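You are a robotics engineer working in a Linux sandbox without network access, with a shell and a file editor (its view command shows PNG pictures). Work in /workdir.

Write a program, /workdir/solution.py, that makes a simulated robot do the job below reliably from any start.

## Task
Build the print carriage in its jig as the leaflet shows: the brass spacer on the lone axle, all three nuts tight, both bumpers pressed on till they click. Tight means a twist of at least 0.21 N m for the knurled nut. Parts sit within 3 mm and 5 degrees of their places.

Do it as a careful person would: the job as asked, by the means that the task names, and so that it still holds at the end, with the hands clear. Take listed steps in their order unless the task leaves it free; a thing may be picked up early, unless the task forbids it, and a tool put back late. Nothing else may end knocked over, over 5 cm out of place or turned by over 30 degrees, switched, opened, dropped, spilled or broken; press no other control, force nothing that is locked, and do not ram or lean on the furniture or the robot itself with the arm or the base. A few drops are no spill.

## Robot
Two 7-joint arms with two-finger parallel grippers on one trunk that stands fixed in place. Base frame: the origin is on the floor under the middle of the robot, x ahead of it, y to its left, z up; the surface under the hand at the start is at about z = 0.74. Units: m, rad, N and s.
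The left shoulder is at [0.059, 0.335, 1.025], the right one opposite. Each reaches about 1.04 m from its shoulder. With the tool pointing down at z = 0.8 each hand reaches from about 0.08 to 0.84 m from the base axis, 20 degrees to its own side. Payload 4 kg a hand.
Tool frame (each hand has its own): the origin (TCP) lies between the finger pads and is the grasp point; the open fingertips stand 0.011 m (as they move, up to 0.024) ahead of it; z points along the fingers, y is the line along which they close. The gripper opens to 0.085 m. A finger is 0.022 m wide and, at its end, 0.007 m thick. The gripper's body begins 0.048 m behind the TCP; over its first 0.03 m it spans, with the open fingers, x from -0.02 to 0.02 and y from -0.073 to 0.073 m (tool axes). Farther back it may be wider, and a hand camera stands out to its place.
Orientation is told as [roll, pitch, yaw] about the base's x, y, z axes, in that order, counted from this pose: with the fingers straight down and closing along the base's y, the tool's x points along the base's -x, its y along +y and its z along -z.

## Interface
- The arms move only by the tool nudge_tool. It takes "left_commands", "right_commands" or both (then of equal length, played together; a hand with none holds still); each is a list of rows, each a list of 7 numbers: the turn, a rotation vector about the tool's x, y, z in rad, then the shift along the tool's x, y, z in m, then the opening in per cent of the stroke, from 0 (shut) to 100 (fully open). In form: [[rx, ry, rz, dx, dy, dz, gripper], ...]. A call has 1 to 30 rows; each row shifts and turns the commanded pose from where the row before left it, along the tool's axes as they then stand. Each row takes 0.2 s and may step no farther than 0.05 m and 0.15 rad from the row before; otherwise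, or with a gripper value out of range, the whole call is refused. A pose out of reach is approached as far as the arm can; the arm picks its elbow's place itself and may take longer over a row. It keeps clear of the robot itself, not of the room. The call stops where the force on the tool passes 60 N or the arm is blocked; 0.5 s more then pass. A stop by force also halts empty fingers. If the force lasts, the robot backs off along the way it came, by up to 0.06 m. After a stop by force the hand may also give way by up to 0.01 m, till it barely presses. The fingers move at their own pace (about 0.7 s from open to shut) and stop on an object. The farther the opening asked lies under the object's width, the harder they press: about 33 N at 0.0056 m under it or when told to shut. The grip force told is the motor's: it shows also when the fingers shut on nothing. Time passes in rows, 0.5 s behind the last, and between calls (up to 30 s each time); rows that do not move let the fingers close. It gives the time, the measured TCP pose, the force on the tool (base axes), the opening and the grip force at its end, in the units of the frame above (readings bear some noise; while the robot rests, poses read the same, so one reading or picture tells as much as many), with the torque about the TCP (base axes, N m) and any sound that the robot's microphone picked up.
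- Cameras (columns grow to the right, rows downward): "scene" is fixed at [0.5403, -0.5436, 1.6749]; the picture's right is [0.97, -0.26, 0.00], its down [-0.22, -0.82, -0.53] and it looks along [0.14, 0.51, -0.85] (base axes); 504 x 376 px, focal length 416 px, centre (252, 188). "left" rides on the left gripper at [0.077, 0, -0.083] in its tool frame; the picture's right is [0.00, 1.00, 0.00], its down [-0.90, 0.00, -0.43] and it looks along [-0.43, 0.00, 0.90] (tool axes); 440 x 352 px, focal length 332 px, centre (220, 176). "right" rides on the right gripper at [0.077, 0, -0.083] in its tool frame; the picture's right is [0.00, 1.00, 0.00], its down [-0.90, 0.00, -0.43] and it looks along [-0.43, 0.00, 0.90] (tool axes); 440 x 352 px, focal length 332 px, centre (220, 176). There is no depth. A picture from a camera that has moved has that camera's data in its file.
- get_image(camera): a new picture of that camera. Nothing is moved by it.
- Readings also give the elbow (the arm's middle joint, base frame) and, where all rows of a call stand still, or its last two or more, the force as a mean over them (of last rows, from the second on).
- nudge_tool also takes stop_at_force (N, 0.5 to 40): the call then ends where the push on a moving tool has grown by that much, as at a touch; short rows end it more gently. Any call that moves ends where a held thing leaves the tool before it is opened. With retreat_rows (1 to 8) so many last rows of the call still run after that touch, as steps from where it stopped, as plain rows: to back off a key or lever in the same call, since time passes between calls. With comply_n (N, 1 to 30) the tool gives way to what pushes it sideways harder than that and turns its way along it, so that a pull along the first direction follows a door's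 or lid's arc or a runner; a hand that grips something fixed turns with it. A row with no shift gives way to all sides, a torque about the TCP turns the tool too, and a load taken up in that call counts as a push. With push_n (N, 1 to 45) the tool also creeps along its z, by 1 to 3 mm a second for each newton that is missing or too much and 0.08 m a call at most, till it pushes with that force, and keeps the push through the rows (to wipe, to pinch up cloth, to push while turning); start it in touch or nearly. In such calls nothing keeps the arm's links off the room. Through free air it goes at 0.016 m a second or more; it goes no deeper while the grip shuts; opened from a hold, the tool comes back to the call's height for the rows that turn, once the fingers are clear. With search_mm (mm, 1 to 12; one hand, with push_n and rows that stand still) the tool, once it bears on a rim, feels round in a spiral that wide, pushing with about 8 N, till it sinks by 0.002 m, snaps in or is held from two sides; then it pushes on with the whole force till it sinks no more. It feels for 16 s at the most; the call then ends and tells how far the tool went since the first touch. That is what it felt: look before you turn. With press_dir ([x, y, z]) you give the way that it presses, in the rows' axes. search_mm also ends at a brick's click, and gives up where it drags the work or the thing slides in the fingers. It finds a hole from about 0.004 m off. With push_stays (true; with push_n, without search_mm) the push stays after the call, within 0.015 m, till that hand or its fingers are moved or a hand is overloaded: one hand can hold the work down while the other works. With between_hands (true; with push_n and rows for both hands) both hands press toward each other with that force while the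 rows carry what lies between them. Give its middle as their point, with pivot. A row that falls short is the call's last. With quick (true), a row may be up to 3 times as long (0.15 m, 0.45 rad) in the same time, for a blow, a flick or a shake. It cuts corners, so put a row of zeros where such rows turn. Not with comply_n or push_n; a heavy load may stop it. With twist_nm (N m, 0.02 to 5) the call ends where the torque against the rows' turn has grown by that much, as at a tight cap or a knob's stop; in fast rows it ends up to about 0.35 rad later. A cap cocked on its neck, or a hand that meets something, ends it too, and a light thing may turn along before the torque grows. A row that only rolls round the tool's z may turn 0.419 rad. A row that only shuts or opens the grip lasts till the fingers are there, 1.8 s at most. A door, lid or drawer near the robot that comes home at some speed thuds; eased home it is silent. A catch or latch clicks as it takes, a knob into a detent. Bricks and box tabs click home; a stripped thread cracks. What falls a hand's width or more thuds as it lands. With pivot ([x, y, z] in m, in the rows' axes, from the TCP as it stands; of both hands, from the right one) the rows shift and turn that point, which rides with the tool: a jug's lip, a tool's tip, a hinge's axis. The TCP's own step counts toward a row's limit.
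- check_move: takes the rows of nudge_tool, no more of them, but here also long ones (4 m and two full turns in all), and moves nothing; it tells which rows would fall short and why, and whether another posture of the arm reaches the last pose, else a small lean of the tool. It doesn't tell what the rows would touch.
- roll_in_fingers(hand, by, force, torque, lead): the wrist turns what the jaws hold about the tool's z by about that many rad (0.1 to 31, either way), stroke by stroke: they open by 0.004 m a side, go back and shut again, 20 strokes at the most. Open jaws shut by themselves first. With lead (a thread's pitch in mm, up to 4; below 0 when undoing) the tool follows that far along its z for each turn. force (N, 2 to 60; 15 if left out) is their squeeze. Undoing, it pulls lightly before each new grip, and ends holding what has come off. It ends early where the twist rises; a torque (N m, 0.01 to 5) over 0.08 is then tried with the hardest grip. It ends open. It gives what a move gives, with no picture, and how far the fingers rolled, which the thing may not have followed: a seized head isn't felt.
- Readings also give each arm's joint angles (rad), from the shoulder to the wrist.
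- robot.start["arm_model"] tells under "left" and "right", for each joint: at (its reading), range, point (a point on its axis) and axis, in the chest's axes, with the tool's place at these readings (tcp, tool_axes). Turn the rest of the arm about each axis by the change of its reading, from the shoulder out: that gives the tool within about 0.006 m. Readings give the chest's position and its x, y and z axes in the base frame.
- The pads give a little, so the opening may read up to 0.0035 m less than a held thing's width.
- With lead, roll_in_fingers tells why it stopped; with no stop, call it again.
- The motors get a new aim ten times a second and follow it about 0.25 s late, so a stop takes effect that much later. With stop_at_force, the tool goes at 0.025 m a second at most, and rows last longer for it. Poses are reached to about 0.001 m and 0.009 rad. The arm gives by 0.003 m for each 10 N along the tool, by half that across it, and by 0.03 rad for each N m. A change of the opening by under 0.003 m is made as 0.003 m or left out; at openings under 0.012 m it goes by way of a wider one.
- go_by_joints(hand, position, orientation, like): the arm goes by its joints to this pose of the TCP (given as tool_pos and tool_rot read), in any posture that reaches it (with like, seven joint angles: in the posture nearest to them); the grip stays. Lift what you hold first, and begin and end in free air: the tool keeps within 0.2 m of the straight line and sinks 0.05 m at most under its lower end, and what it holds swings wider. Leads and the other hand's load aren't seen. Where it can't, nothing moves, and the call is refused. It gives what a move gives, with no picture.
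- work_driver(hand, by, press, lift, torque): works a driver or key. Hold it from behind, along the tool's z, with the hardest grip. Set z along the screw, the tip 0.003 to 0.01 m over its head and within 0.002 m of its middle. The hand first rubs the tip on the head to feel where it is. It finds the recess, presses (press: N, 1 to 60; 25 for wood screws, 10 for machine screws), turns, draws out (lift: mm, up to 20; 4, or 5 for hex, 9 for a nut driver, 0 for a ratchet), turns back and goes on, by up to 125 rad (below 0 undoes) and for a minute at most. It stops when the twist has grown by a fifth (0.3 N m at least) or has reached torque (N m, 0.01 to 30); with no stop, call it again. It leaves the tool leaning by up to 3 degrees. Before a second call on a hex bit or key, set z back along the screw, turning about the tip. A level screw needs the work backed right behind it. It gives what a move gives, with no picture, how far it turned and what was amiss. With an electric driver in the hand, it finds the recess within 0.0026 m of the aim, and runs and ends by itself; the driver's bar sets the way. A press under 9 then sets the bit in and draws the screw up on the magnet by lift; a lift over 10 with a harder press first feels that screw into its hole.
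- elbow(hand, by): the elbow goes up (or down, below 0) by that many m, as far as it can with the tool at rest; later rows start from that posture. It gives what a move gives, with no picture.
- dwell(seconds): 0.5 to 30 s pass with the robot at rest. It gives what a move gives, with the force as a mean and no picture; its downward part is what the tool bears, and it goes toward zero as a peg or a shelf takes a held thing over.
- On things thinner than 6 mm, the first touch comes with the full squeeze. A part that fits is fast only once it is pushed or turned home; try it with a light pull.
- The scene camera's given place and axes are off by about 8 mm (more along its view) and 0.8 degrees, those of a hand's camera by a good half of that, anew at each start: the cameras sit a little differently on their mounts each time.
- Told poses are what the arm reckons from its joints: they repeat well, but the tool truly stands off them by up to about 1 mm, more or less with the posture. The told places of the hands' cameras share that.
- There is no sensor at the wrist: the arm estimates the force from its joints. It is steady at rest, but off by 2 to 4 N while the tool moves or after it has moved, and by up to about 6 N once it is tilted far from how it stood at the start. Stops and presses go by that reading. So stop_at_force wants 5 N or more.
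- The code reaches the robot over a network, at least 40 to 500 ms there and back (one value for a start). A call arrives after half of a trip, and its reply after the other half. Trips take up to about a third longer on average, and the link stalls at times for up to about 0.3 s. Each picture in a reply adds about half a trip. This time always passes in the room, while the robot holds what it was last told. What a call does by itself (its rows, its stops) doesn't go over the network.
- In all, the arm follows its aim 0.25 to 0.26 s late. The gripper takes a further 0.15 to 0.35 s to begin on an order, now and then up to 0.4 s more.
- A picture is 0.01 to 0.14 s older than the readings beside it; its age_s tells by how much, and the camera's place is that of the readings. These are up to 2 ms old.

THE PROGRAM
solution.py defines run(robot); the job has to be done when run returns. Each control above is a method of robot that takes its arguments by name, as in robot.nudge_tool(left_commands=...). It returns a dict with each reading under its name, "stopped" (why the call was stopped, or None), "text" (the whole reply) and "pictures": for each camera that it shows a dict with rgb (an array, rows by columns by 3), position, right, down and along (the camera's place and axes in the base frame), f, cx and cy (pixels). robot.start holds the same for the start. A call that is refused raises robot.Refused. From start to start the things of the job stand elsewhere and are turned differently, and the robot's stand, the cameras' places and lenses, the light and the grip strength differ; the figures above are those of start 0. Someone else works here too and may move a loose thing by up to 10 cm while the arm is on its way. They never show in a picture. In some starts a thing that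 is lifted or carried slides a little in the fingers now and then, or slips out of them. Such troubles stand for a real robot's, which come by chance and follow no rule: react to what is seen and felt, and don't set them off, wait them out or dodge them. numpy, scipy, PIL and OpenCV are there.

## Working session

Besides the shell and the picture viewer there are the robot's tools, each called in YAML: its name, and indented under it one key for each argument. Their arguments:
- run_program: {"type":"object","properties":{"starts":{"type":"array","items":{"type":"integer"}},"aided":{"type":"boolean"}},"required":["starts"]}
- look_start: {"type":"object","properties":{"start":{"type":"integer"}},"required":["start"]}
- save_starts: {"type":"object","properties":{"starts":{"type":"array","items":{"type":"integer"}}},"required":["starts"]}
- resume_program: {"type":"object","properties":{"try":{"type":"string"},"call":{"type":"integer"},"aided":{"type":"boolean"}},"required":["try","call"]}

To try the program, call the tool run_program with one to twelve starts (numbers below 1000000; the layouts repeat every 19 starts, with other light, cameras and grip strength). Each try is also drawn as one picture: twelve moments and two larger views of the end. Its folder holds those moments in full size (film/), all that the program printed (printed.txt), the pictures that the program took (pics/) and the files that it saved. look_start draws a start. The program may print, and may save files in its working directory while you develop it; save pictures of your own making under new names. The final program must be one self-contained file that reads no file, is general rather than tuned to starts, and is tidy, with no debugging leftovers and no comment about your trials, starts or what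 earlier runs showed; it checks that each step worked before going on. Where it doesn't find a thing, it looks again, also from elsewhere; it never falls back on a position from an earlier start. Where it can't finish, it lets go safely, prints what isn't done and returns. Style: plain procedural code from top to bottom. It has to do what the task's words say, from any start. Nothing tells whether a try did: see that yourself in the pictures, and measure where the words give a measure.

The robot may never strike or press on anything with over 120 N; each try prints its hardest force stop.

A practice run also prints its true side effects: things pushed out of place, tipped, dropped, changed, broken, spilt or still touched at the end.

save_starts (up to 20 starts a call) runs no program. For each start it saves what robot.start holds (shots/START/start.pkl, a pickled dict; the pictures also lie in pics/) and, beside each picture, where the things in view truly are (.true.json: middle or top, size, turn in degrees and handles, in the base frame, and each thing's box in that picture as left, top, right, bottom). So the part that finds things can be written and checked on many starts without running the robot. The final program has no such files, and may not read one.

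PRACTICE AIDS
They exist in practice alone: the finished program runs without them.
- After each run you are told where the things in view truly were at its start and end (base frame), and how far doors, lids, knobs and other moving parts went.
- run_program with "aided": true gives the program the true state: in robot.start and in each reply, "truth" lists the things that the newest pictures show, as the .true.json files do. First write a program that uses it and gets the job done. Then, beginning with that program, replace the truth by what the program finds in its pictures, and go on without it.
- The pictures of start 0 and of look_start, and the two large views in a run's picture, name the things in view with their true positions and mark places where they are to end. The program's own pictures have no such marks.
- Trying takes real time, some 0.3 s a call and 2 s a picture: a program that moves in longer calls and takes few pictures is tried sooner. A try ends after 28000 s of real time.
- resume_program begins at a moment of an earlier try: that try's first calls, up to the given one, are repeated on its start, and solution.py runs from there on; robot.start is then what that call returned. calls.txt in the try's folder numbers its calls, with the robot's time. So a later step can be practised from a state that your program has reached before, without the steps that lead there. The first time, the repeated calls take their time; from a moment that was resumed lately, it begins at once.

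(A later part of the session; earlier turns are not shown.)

```bash
cd /workdir && wc -l src/*.py && cat dev/build.sh && ls runs | tail -30
```

```text
   96 src/a_head.py
  373 src/b_vision.py
  187 src/bb_fallen.py
  177 src/c_motion.py
  126 src/d_looking.py
  200 src/e_plan.py
  412 src/f_job.py
 1571 total
#!/bin/bash
# build.sh            -> clean solution.py ; build.sh dbg ["extra python"] -> with hook
cd /workdir; cat src/*.py > solution.py; cp solution.py dev/sol.py
if [ "$1" = dbg ]; then cat dev/hook.py >> solution.py; echo "$2" >> solution.py; fi
python3 -m py_compile solution.py && wc -l solution.py
025_start109
025_start110
025_start111
025_start112
025_start113
025_start114
025_start115
025_start116
025_start117
025_start118
025_start123
026_start110
027_start111
027_start119
027_start120
027_start121
027_start122
027_start123
027_start124
027_start125
027_start126
027_start142
028_start65
028_start66
028_start67
028_start68
028_start69
028_start70
028_start71
028_start72
```

```bash
cd /workdir && cat src/a_head.py src/b_vision.py
```

```text
"""Build the print carriage in its jig: spacers, wheels, bumpers, yoke, nuts.

A pose of a hand is [x, y, z, roll, pitch, yaw], as the robot reads it. A pose
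of a thing is [x, y, z, yaw], with z at its underside. Things are found and
measured with the hand cameras, which are first calibrated on the carriage plate.
One arm works at a time, while the other is parked.
"""
import re
from itertools import product
from types import SimpleNamespace

import cv2
import numpy as np
from scipy import ndimage
from scipy.optimize import least_squares, linear_sum_assignment, minimize
from scipy.spatial import cKDTree
from scipy.spatial.transform import Rotation

TABLE = 0.74
TABLE_COLOUR = np.array([160.0, 132.0, 92.0])
PLATE_WARMTH = -0.8             # the blue plate is colder than this, and all that is grey is warmer

# The robot.
SIDE = {"left": 1, "right": -1}
SHOULDER = {hand: np.array([0.06, 0.33 * side, 1.0247]) for hand, side in SIDE.items()}
WRIST_TO_TCP = 0.3095
REACH = (0.26, 0.724)           # from the shoulder to the wrist
TWIST_RANGE = (0.2, 5.2)        # of the yaw, outward from the arm's heading
FINGERS_DOWN = np.diag([-1.0, 1.0, -1.0])
CAMERA_PLACE = np.array([0.077, 0.0, -0.083])
CAMERA_AXES = np.array([[0.0, -0.903, -0.4296], [1.0, 0.0, 0.0], [0.0, -0.4296, 0.903]])
STROKE = 0.085
PARK_JOINTS = [-0.6, 0.15, -0.4, 1.95, 0.1, 1.05, 2.2]
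TIPPING = np.array([0.63, 0.63 - np.pi / 2])     # two leans, a quarter turn apart, that clear the table
NUT_STROKE = 3.5                # rad, half to each side of the twist below
NUT_TWIST = 2.4
STILL = [0.0] * 6
MAP_CELL = 0.004

# The plate in its own frame: z from its top face, x away from the lone axle.
PLATE_TOP = 0.764
PLATE_HALF = (0.0617, 0.0996)
JIG_HALF = (0.077, 0.1345)
JIG_BASE = -0.018
QUARTERS = [(1, 1), (1, -1), (-1, 1), (-1, -1)]
CLAMPS = [((0.0585 * x, 0.097 * y), (0.0125, 0.012)) for x, y in QUARTERS]      # middle and half sizes
BOLTS = [(0.060 * x, 0.124 * y) for x, y in QUARTERS]
AXLES = [(-0.036, 0.0), (0.034, 0.058), (0.034, -0.058)]
PEGS = [(-0.036, 0.078), (-0.036, -0.078)]
SCREWS = [(-0.050, 0.040), (-0.050, -0.040), (0.0451, 0.018), (0.0451, -0.018)]
AXLE_TOP = 0.051
PEG_TOP = 0.0107
NUT_TRAVEL = 0.0073             # from the top of the thread until the nut is tight
PITCH = 0.00125
NUT_TORQUE = 0.38               # well over the 0.21 N m asked for, as the arm reads a twist roughly

# The parts: width in the fingers, height, how far over the underside the fingertips stay.
WIDTH = {"brass spacer": 0.023, "round spacer": 0.021, "wheel": 0.044,
         "bumper": 0.023, "yoke": 0.028, "nut": 0.028}
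HEIGHT = {"brass spacer": 0.012, "round spacer": 0.012, "wheel": 0.015,
          "bumper": 0.020, "yoke": 0.010, "nut": 0.018}
WAIST = {kind: 0.013 if kind == "nut" else height / 2 for kind, height in HEIGHT.items()}
TIP_GAP = {"brass spacer": 0.002, "round spacer": 0.002, "wheel": 0.002,
           "bumper": 0.005, "yoke": 0.002, "nut": 0.005}
COLOUR_RING = {"brass spacer": ("yellow", 7, 11), "round spacer": ("grey", 7, 10), "wheel": ("grey", 16, 20),
               "bumper": ("orange", 0, 9), "yoke": ("yellow", 0, 12), "nut": ("grey", 6, 13)}      # radii in mm
LEAST_TRUST = {"brass spacer": 0.5, "round spacer": 0.7, "wheel": 0.4, "bumper": 0.85, "yoke": 0.0, "nut": 0.82}
ONE_WAY_UP = ("bumper", "nut")
HEXAGON = [(0.0133 * np.cos(angle), 0.0133 * np.sin(angle)) for angle in np.radians(range(30, 360, 60))]
YOKE_CORNERS = [(0.048, -0.074), (0.048, 0.074), (0.020, 0.074), (0.020, 0.014),
                (-0.052, 0.014), (-0.052, -0.014), (0.020, -0.014), (0.020, -0.074)]
YOKE_HOLDS = [*[(x, 0.0, 0.0) for x in (0.004, -0.018, -0.04)],
              *[(0.034, y, np.pi / 2) for y in (-0.062, -0.046, -0.03, 0.03, 0.046, 0.062)]]     # x, y and turn

# The round parts as convex pieces, and the marks on their ends, each told by heights and radii.
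PROFILE = {"brass spacer": [[(0.0005, 0.0133), (0.0115, 0.0133)]], "round spacer": [[(0, 0.0105), (0.012, 0.0105)]],
           "wheel": [[(0.001, 0.022), (0.014, 0.022)]], "bumper": [[(0, 0.0115), (0.016, 0.0115), (0.02, 0.008)]],
           "nut": [[(0, 0.0078), (0.008, 0.0078)], [(0.008, 0.014), (0.018, 0.014)]]}
END_MARKS = {"brass spacer": [(0, 0.0065), (0.012, 0.0065)], "round spacer": [(0, 0.007), (0.012, 0.007)],
             "wheel": [(0, 0.014), (0.015, 0.014)], "bumper": [(0, 0.005)], "yoke": [],
             "nut": [(0, 0.005), (0.018, 0.004)]}

# The leaflet's steps: the part, and its seats on the plate.
STEPS = [("brass spacer", [(*AXLES[0], 0.0)]),
         ("round spacer", [(*axle, 0.0) for axle in AXLES[1:]]),
         ("wheel", [(*axle, 0.012) for axle in AXLES]),
         ("bumper", [(*peg, 0.0) for peg in PEGS]),
         ("yoke", [(0.0, 0.0, 0.031)]),
         ("nut", [(*axle, 0.041) for axle in AXLES])]

# Layers of a picture in which edges are measured, and the eyes that an edge shows to.
# An edge in the layer HUE may rise or fall: a grey part stands before a warm or a blue ground.
STEEL, YELLOW, ORANGE, BLUE, HUE = range(5)
ANY_SIDE, FROM_BEHIND, FROM_FRONT = 0, 1, -1


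# ---------------------------------------------------------------- geometry

def turned(points, yaw):
    """Points or vectors (x, y, z) turned about the vertical."""
    return np.asarray(points) @ Rotation.from_euler("z", yaw).as_matrix().T


def placed(points, pose):
    """Points of a thing's own frame in the base frame."""
    return turned(points, pose[3]) + pose[:3]


def relative(points, pose):
    """Points of the base frame in a thing's own frame."""
    return turned(np.asarray(points) - pose[:3], -pose[3])


def wrapped(angle, period=2 * np.pi):
    return (angle + period / 2) % period - period / 2


def raised(pose, height):
    return pose + height * np.eye(len(pose))[2]


def at_height(eye, points, z):
    """Where the rays from an eye through the points pass a height."""
    return eye + (points - eye) * (z - eye[2]) / (points[..., 2:] - eye[2])


def box_distance(points, half_x, half_y):
    return np.linalg.norm(np.maximum(abs(points[..., :2]) - [half_x, half_y], 0), axis=-1)


# ---------------------------------------------------------------- outlines
# An outline has one row for each edge point: the point, the direction in which
# its layer falls off, the layer, and the side from which the edge is seen.

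def ring(centre, z, radius, falls, layer, side=ANY_SIDE, count=28):
    angle = np.arange(count) * 2 * np.pi / count
    outward = np.c_[np.cos(angle), np.sin(angle), np.zeros(count)]
    return np.c_[np.r_[centre, z] + radius * outward, falls * outward, np.tile([layer, side], (count, 1))]


def polygon(corners, z, layer, side):
    rows = []
    for a, b in zip(np.array(corners), np.roll(corners, -1, axis=0)):
        length = np.linalg.norm(b - a)
        along = (b - a) / length
        for share in np.linspace(0.0025, length - 0.0025, max(5, int(length / 0.005))):
            rows.append([*(a + share * along), z, along[1], -along[0], 0, layer, side])
    return np.array(rows)


def outline(kind):
    middle = (0.0, 0.0)
    if kind == "plate":
        x, y = PLATE_HALF
        return np.vstack([polygon([(x, -y), (x, y), (-x, y), (-x, -y)], -0.001, BLUE, FROM_BEHIND),
                          *[ring(screw, 0.0007, 0.004, -1, BLUE, count=16) for screw in SCREWS],
                          *[ring(axle, AXLE_TOP, 0.003, 1, STEEL, count=16) for axle in AXLES],
                          *[ring(peg, PEG_TOP, 0.0043, 1, STEEL, count=16) for peg in PEGS]])
    top = HEIGHT[kind]
    if kind == "yoke":
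        return np.vstack([polygon(YOKE_CORNERS, top, YELLOW, FROM_BEHIND),
                          polygon(YOKE_CORNERS, 0.0005, YELLOW, FROM_FRONT),
                          *[ring(axle, top, 0.0045, -1, YELLOW, FROM_BEHIND) for axle in AXLES]])
    if kind == "bumper":
        return np.vstack([ring(middle, 0.0165, 0.011, 1, ORANGE, FROM_BEHIND, 48),
                          ring(middle, 0.0, 0.0113, 1, ORANGE, FROM_FRONT, 48)])
    if kind == "brass spacer":
        return np.vstack([ring(middle, top, 0.0067, -1, YELLOW), ring(middle, top, 0.0116, 1, YELLOW, FROM_BEHIND)])
    if kind == "wheel":
        return np.vstack([ring(middle, top, 0.0097, -1, ORANGE), ring(middle, top, 0.0119, 1, ORANGE),
                          ring(middle, top, 0.0073, -1, STEEL), ring(middle, top, 0.0142, 1, STEEL),
                          ring(middle, top - 0.002, 0.0218, 1, HUE, FROM_BEHIND, 48),
                          ring(middle, 0.002, 0.0218, 1, HUE, FROM_FRONT)])
    if kind == "round spacer":
        return np.vstack([ring(middle, top, 0.0069, -1, STEEL), ring(middle, top, 0.0102, 1, STEEL, FROM_FRONT),
                          ring(middle, top, 0.0104, 1, HUE, FROM_BEHIND, 48)])
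    return np.vstack([ring(middle, top, 0.004, -1, STEEL), ring(middle, top - 0.001, 0.0135, 1, HUE, FROM_BEHIND, 48)])


# ---------------------------------------------------------------- pictures

def tint(rgb):
    """How much warmer and redder than the table the pixels are, and how bright against it."""
    level = np.log((np.maximum(rgb, 0) + 6) / (TABLE_COLOUR + 6))
    return level[..., 0] - level[..., 2], level[..., 0] - level[..., 1], np.exp(level[..., 1])


def table_colour(pictures, guess):
    """The table's colour in these pictures, found from a guess at it."""
    pixels = np.vstack([cv2.blur(picture["rgb"], (5, 5))[::4, ::4].reshape(-1, 3) for picture in pictures])
    for tolerance in (0.15, 0.12, 0.1):
        warmth, redness, brightness = tint(pixels * (TABLE_COLOUR / guess))
        alike = (abs(warmth) < tolerance) & (abs(redness) < tolerance) & (brightness > 0.45)
        if alike.mean() > 0.08:
            guess = np.median(pixels[alike], axis=0)
    return guess


def make_view(picture, colour, mount, opening=STROKE):
    """A picture balanced on the table's colour, with its edge layers and its camera."""
    rgb = (picture["rgb"] * (TABLE_COLOUR / table_colour([picture], colour))).astype(np.float32)
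    rgb = cv2.GaussianBlur(rgb, (0, 0), 0.7)
    red, green, blue = rgb.transpose(2, 0, 1)
    axes = Rotation.from_matrix(np.array([picture["right"], picture["down"], picture["along"]]).T).as_matrix()
    tool_axes = axes @ CAMERA_AXES.T
    layers = np.stack([rgb.min(axis=2), 0.9 * green - 1.3 * blue, red - green, blue - red, blue - red])
    view = SimpleNamespace(rgb=rgb, layers=layers,
                           focus=picture["f"], centre=np.array([picture["cx"], picture["cy"]]) - 0.5,
                           told_eye=np.array(picture["position"]), told_axes=axes, opening=opening,
                           tool_axes=tool_axes, tcp=picture["position"] - tool_axes @ CAMERA_PLACE)
    return mounted(view, mount)


def mounted(view, mount):
    """The view with its camera shifted and turned on the mount."""
    eye = view.told_eye + view.told_axes @ mount[:3]
    axes = view.told_axes @ Rotation.from_rotvec(mount[3:]).as_matrix()
    return SimpleNamespace(**{**vars(view), "eye": eye, "axes": axes})


def project(view, points):
    seen = (points - view.eye) @ view.axes
    return view.centre + view.focus * seen[..., :2] / np.maximum(seen[..., 2:], 1e-3)


def tip_lead(opening):
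    """How far the fingertips stand ahead of the TCP."""
    return np.interp(opening, [0.021, 0.030, 0.044, 0.051, 0.070, STROKE], [0.024, 0.0236, 0.022, 0.0206, 0.016, 0.0107])


def in_sight(view, points):
    """Whether the points are inside the picture and not behind a finger."""
    pixel = project(view, points)
    seen = ((pixel > 1) & (pixel < np.array(view.rgb.shape[1::-1]) - 2)).all(axis=-1)
    eye = (view.eye - view.tcp) @ view.tool_axes
    ray = (points - view.eye) @ view.tool_axes
    for x in (0.013, 0.004, -0.004, -0.013):
        share = (x - eye[0]) / np.minimum(ray[..., 0], -1e-6)
        y, z = eye[1] + share * ray[..., 1], eye[2] + share * ray[..., 2]
        seen &= (share > 1) | (abs(y) < view.opening / 2 - 0.002) | (z > tip_lead(view.opening) + 0.002)
    return seen


def grid(centre, half, cell):
    """A square of level points round a centre, with rows along x and columns along y."""
    steps = np.arange(-half, half + cell / 2, cell)
    return np.stack(np.meshgrid(steps, steps, [0.0], indexing="ij"), axis=-1)[:, :, 0] + centre


def ground_colour(pictures, opening=STROKE):
    """The table's colour to a camera, found from the ground ahead of the robot, most of which is bare."""
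    points, samples = grid([0.6, 0.0, TABLE], 0.45, 0.01)[30:-30].reshape(-1, 3), []
    for picture in pictures:
        view = make_view(picture, TABLE_COLOUR, np.zeros(6), opening)
        column, row = project(view, points[in_sight(view, points)]).astype(int).T
        samples.append(picture["rgb"][row, column])
    return table_colour(pictures, np.median(np.vstack(samples), axis=0))


def colour_masks(rgb):
    warmth, redness, brightness = tint(rgb)
    return {"table": (abs(warmth) < 0.2) & (brightness > 0.4),
            "steel": (warmth < -0.24) & (warmth > PLATE_WARMTH) & (brightness > 0.45),
            "grey": (warmth < -0.15) & (warmth > PLATE_WARMTH),
            "yellow": (warmth > 0.3) & (redness < 0.35),
            "orange": (warmth > 0.4) & (redness >= 0.35),
            "blue": warmth < PLATE_WARMTH,
            "dim": rgb.max(axis=-1) < 85,
            "dark": brightness < 0.28}


def colours(view, points):
    """Masks over a grid of points: what is in sight there, and what it looks like."""
    rgb = cv2.remap(view.rgb, project(view, points).astype(np.float32), None, cv2.INTER_LINEAR)
    seen = in_sight(view, points)
    return {"seen": seen, **{name: mask & seen for name, mask in colour_masks(rgb).items()}}


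def colour_share(view, pose, z, radius, colour):
    """How much of a circle round a thing's axis has this colour."""
    return colours(view, placed(ring((0, 0), z, radius, 0, 0)[None, :, :3], pose))[colour].mean()


# ---------------------------------------------------------------- measuring

def sample(view, pixels, layer):
    layer = np.broadcast_to(layer, pixels.shape[:-1])
    return ndimage.map_coordinates(view.layers, [layer, pixels[..., 1], pixels[..., 0]], order=1, mode="nearest")


def contrast(view, before, after, layer):
    fall = sample(view, before, layer) - sample(view, after, layer)
    return np.where(layer == HUE, abs(fall), fall)


def facing(view, edges, pose):
    """The rows of an outline that this view can show."""
    points, falls = placed(edges[:, :3], pose), turned(edges[:, 3:6], pose[3])
    shown = edges[:, 7] * np.sum((points - view.eye) * falls, axis=1) >= 0
    return edges[shown & in_sight(view, points)]


def best_shift(view, edges, pose, shifts):
    """Of the given shifts of a pose, the one that lays the outline best on the picture."""
    points = placed(edges[:, :3], pose) + shifts[:, None]
    step = 0.0012 * turned(edges[:, 3:6], pose[3])
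    fall = contrast(view, project(view, points - step), project(view, points + step), edges[:, 6])
    return shifts[np.clip(fall, -20, 45).sum(axis=1).argmax()]


def measure_edges(view, edges, pose, span):
    """The edge points that show within a span of the outline: own place, pixel and normal."""
    points, falls = placed(edges[:, :3], pose), turned(edges[:, 3:6], pose[3])
    track = project(view, points[:, None] + np.linspace(-span, span, 25)[:, None] * falls[:, None])
    along = project(view, points + 1e-4 * np.cross([0, 0, 1], falls)) - project(view, points)
    normal = along[:, ::-1] * [1, -1] / np.linalg.norm(along, axis=1, keepdims=True)
    normal *= np.sign(np.sum(normal * (track[:, -1] - track[:, 0]), axis=1))[:, None]
    fall = contrast(view, track - normal[:, None], track + normal[:, None], edges[:, 6:7])
    row, peak = np.arange(len(edges)), fall.argmax(axis=1)
    near = np.linalg.norm(track - track[row, peak][:, None], axis=2) < 2.5
    weight = np.maximum(fall - 0.6 * fall[row, peak][:, None], 0) * near + 1e-9
    pixel = (weight[..., None] * track).sum(axis=1) / weight.sum(axis=1)[:, None]
    found = (fall[row, peak] > 9) & (peak > 0) & (peak < 24)
    return edges[found, :3], pixel[found], normal[found]


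def misfit(view, measured, pose):
    points, pixel, normal = measured
    return np.sum((project(view, placed(points, pose)) - pixel) * normal, axis=1)


def solve(errors, start):
    return least_squares(errors, start, loss="cauchy", f_scale=0.5, x_scale=0.001, max_nfev=25).x


def locate(view, kind, guess, within, doubt=(0.01, 0.01, 1e-5, 0.1)):
    """A thing's pose near a guess, and the share of its outline that bears it out."""
    edges = facing(view, outline(kind), guess)
    if len(edges) < 16:
        return np.array(guess), 0.0
    pose = guess + np.r_[best_shift(view, edges, guess, grid(0.0, within, 0.001).reshape(-1, 3)), 0]
    for span in (0.004 if kind == "yoke" else 0.002, 0.002, 0.0015):
        measured = measure_edges(view, edges, pose, span)
        start = pose
        pose = solve(lambda new: np.r_[misfit(view, measured, new), 0.3 * (new - start) / doubt], start)
    return pose, np.sum(abs(misfit(view, measured, pose)) < 1.0) / len(edges)


def calibrate(views, plate):
    """The camera's mount and the plate's pose, from several views of the plate."""
    shifts = np.vstack([grid([0, 0, z], 0.02, 0.002).reshape(-1, 3) for z in (-0.01, -0.005, 0, 0.005, 0.01)])
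    measures = []
    for view in views:
        edges = facing(view, outline("plate"), plate)
        pose = plate + np.r_[best_shift(view, edges[edges[:, 6] == BLUE], plate, shifts), 0]
        pose, _ = locate(view, "plate", pose, 0.002, (0.01, 0.01, 0.01, 0.1))
        measures.append(measure_edges(view, facing(view, outline("plate"), pose), pose, 0.002))

    def errors(values):
        misfits = [misfit(mounted(view, values[:6]), measured, plate + np.insert(values[6:], 2, 0))
                   for view, measured in zip(views, measures)]
        return np.r_[np.concatenate(misfits), values[3:6] * 300]

    values = least_squares(errors, np.zeros(9), loss="soft_l1", x_scale=0.001).x
    for span in (0.002, 0.0015):
        pose = plate + np.insert(values[6:], 2, 0)
        edges = [facing(mounted(view, values[:6]), outline("plate"), pose) for view in views]
        measures = [measure_edges(mounted(view, values[:6]), rows, pose, span) for view, rows in zip(views, edges)]
        values = solve(errors, values)
    share = np.sum(abs(errors(values)) < 1.0) / sum(map(len, edges))
    return values[:6], plate + np.insert(values[6:], 2, 0), share


# ---------------------------------------------------------------- finding

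def ground_grid(view, z, half, cell):
    """A grid of points at a height, round the place that the camera looks at."""
    return grid(at_height(view.eye, view.eye + view.axes[:, 2], z), half, cell)


def spot_plate(view):
    """The plate's pose if the whole of it shows, else None. The screws tell its ends apart."""
    points = ground_grid(view, PLATE_TOP, 0.5, 0.002)
    blue = ndimage.binary_opening(colours(view, points)["blue"], iterations=2)
    labels, count = ndimage.label(blue)
    for label in range(1, count + 1):
        cells = (points[labels == label][:, :2] * 1000).astype(np.float32)
        (x, y), sides, angle = cv2.minAreaRect(cells)
        if np.allclose(sorted(sides), 2000 * np.array(PLATE_HALF) + 12, atol=22) and 4 * len(cells) > 0.7 * np.prod(sides):
            yaw = np.radians(angle) + (0 if sides[0] < sides[1] else np.pi / 2)
            fits = [locate(view, "plate", np.array([x / 1000, y / 1000, PLATE_TOP, wrapped(yaw + turn)]),
                           0.008, (0.01, 0.01, 0.01, 0.1)) for turn in (0, np.pi)]
            return max(fits, key=lambda fit: fit[1])[0] * [1, 1, 0, 1] + [0, 0, PLATE_TOP, 0]
    return None


def ring_mean(mask, inner, outer):
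    radius = np.hypot(*np.mgrid[-outer:outer + 1, -outer:outer + 1])
    kernel = ((radius >= inner) & (radius <= outer)).astype(np.float32)
    return cv2.filter2D(mask.astype(np.float32), -1, kernel / kernel.sum(), borderType=cv2.BORDER_CONSTANT)


def spot_round_parts(view, points, masks):
    """Guesses at the round parts: a ring of the part's colour with bare table round it."""
    for kind, clear in (("brass spacer", 17), ("round spacer", 13), ("wheel", 26), ("bumper", 17), ("nut", 18)):
        colour, inner, outer = COLOUR_RING[kind]
        own, bare = ring_mean(masks[colour], inner, outer), ring_mean(masks["table"], clear, clear + 4)
        score = cv2.GaussianBlur(own + 0.3 * bare, (0, 0), 2.5)
        peaks = (own > 0.6) & (bare > 0.45) & (score == cv2.dilate(score, np.ones((13, 13), np.uint8)))
        for point in points[peaks]:
            x, y, _ = at_height(view.eye, point, TABLE + HEIGHT[kind] * (0.5 if kind == "bumper" else 1.0))
            yield kind, np.array([x, y, TABLE, 0.0])


def yoke_distance(points):
    """How far points of the yoke's own frame lie outside it, seen from above."""
    return np.minimum(box_distance(points - [0.034, 0, 0], 0.014, 0.074),
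                      box_distance(points - [-0.016, 0, 0], 0.036, 0.014))


def spot_yoke(view, points, masks):
    """Guesses at the yoke: a large yellow patch, and the turn that covers most of it."""
    labels, count = ndimage.label(masks["yellow"])
    areas = np.bincount(labels.ravel())
    for label in np.flatnonzero((areas > 2500) & (areas < 9000)):
        patch = at_height(view.eye, points[labels == label][::5], TABLE + 0.005)
        middle = np.r_[patch.mean(axis=0)[:2], TABLE]
        poses = [np.r_[middle - turned([0.0176, 0, 0], yaw), yaw] for yaw in np.radians(np.arange(-180, 180, 2))]
        yield "yoke", min(poses, key=lambda pose: yoke_distance(relative(patch, pose)).sum())


def hexagon_yaw(view, pose):
    """The turn of the brass spacer at which its silhouette covers the most brass."""
    brass = np.clip(view.layers[YELLOW], 0, 30) - 15
    corners = [(*corner, z) for corner in HEXAGON for z in (0.001, 0.010)]

    def cover(yaw):
        hull = cv2.convexHull((16 * project(view, placed(corners, np.r_[pose[:3], yaw]))).astype(np.int32))
        return np.sum(brass * cv2.fillConvexPoly(np.zeros(brass.shape, np.uint8), hull, 255, cv2.LINE_AA, 4))

    return max(np.radians(np.arange(-30, 30, 3)), key=cover)


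def standing_part(kind, pose, trust):
    return SimpleNamespace(kind=kind, pose=pose, trust=trust, tilt=None)


def spot_parts(view, expected):
    """The parts that stand on the table in this view, each with its kind, pose and trust."""
    points = ground_grid(view, TABLE + 0.015, 0.3, 0.001)
    masks = colours(view, points)
    guesses = [(kind, guess, LEAST_TRUST[kind])
               for kind, guess in [*spot_round_parts(view, points, masks), *spot_yoke(view, points, masks)]]
    guesses += [(part.kind, part.pose, 0.83 if part.kind in ONE_WAY_UP else 0.6) for part in expected]
    fits = []
    for kind, guess, least in guesses:
        pose, trust = locate(view, kind, guess, 0.006)
        if kind == "brass spacer":
            pose[3] = hexagon_yaw(view, pose)
        upside_down = kind == "bumper" and colour_share(view, pose, HEIGHT[kind], 0.002, "dark") > 0.3
        if trust > least and not upside_down:
            fits.append(standing_part(kind, pose, trust))
    parts = []
    for fit in sorted(fits, key=lambda fit: -fit.trust):
        if all(np.linalg.norm((fit.pose - part.pose)[:2]) > 0.02 for part in parts):
            parts.append(fit)
    return parts
```

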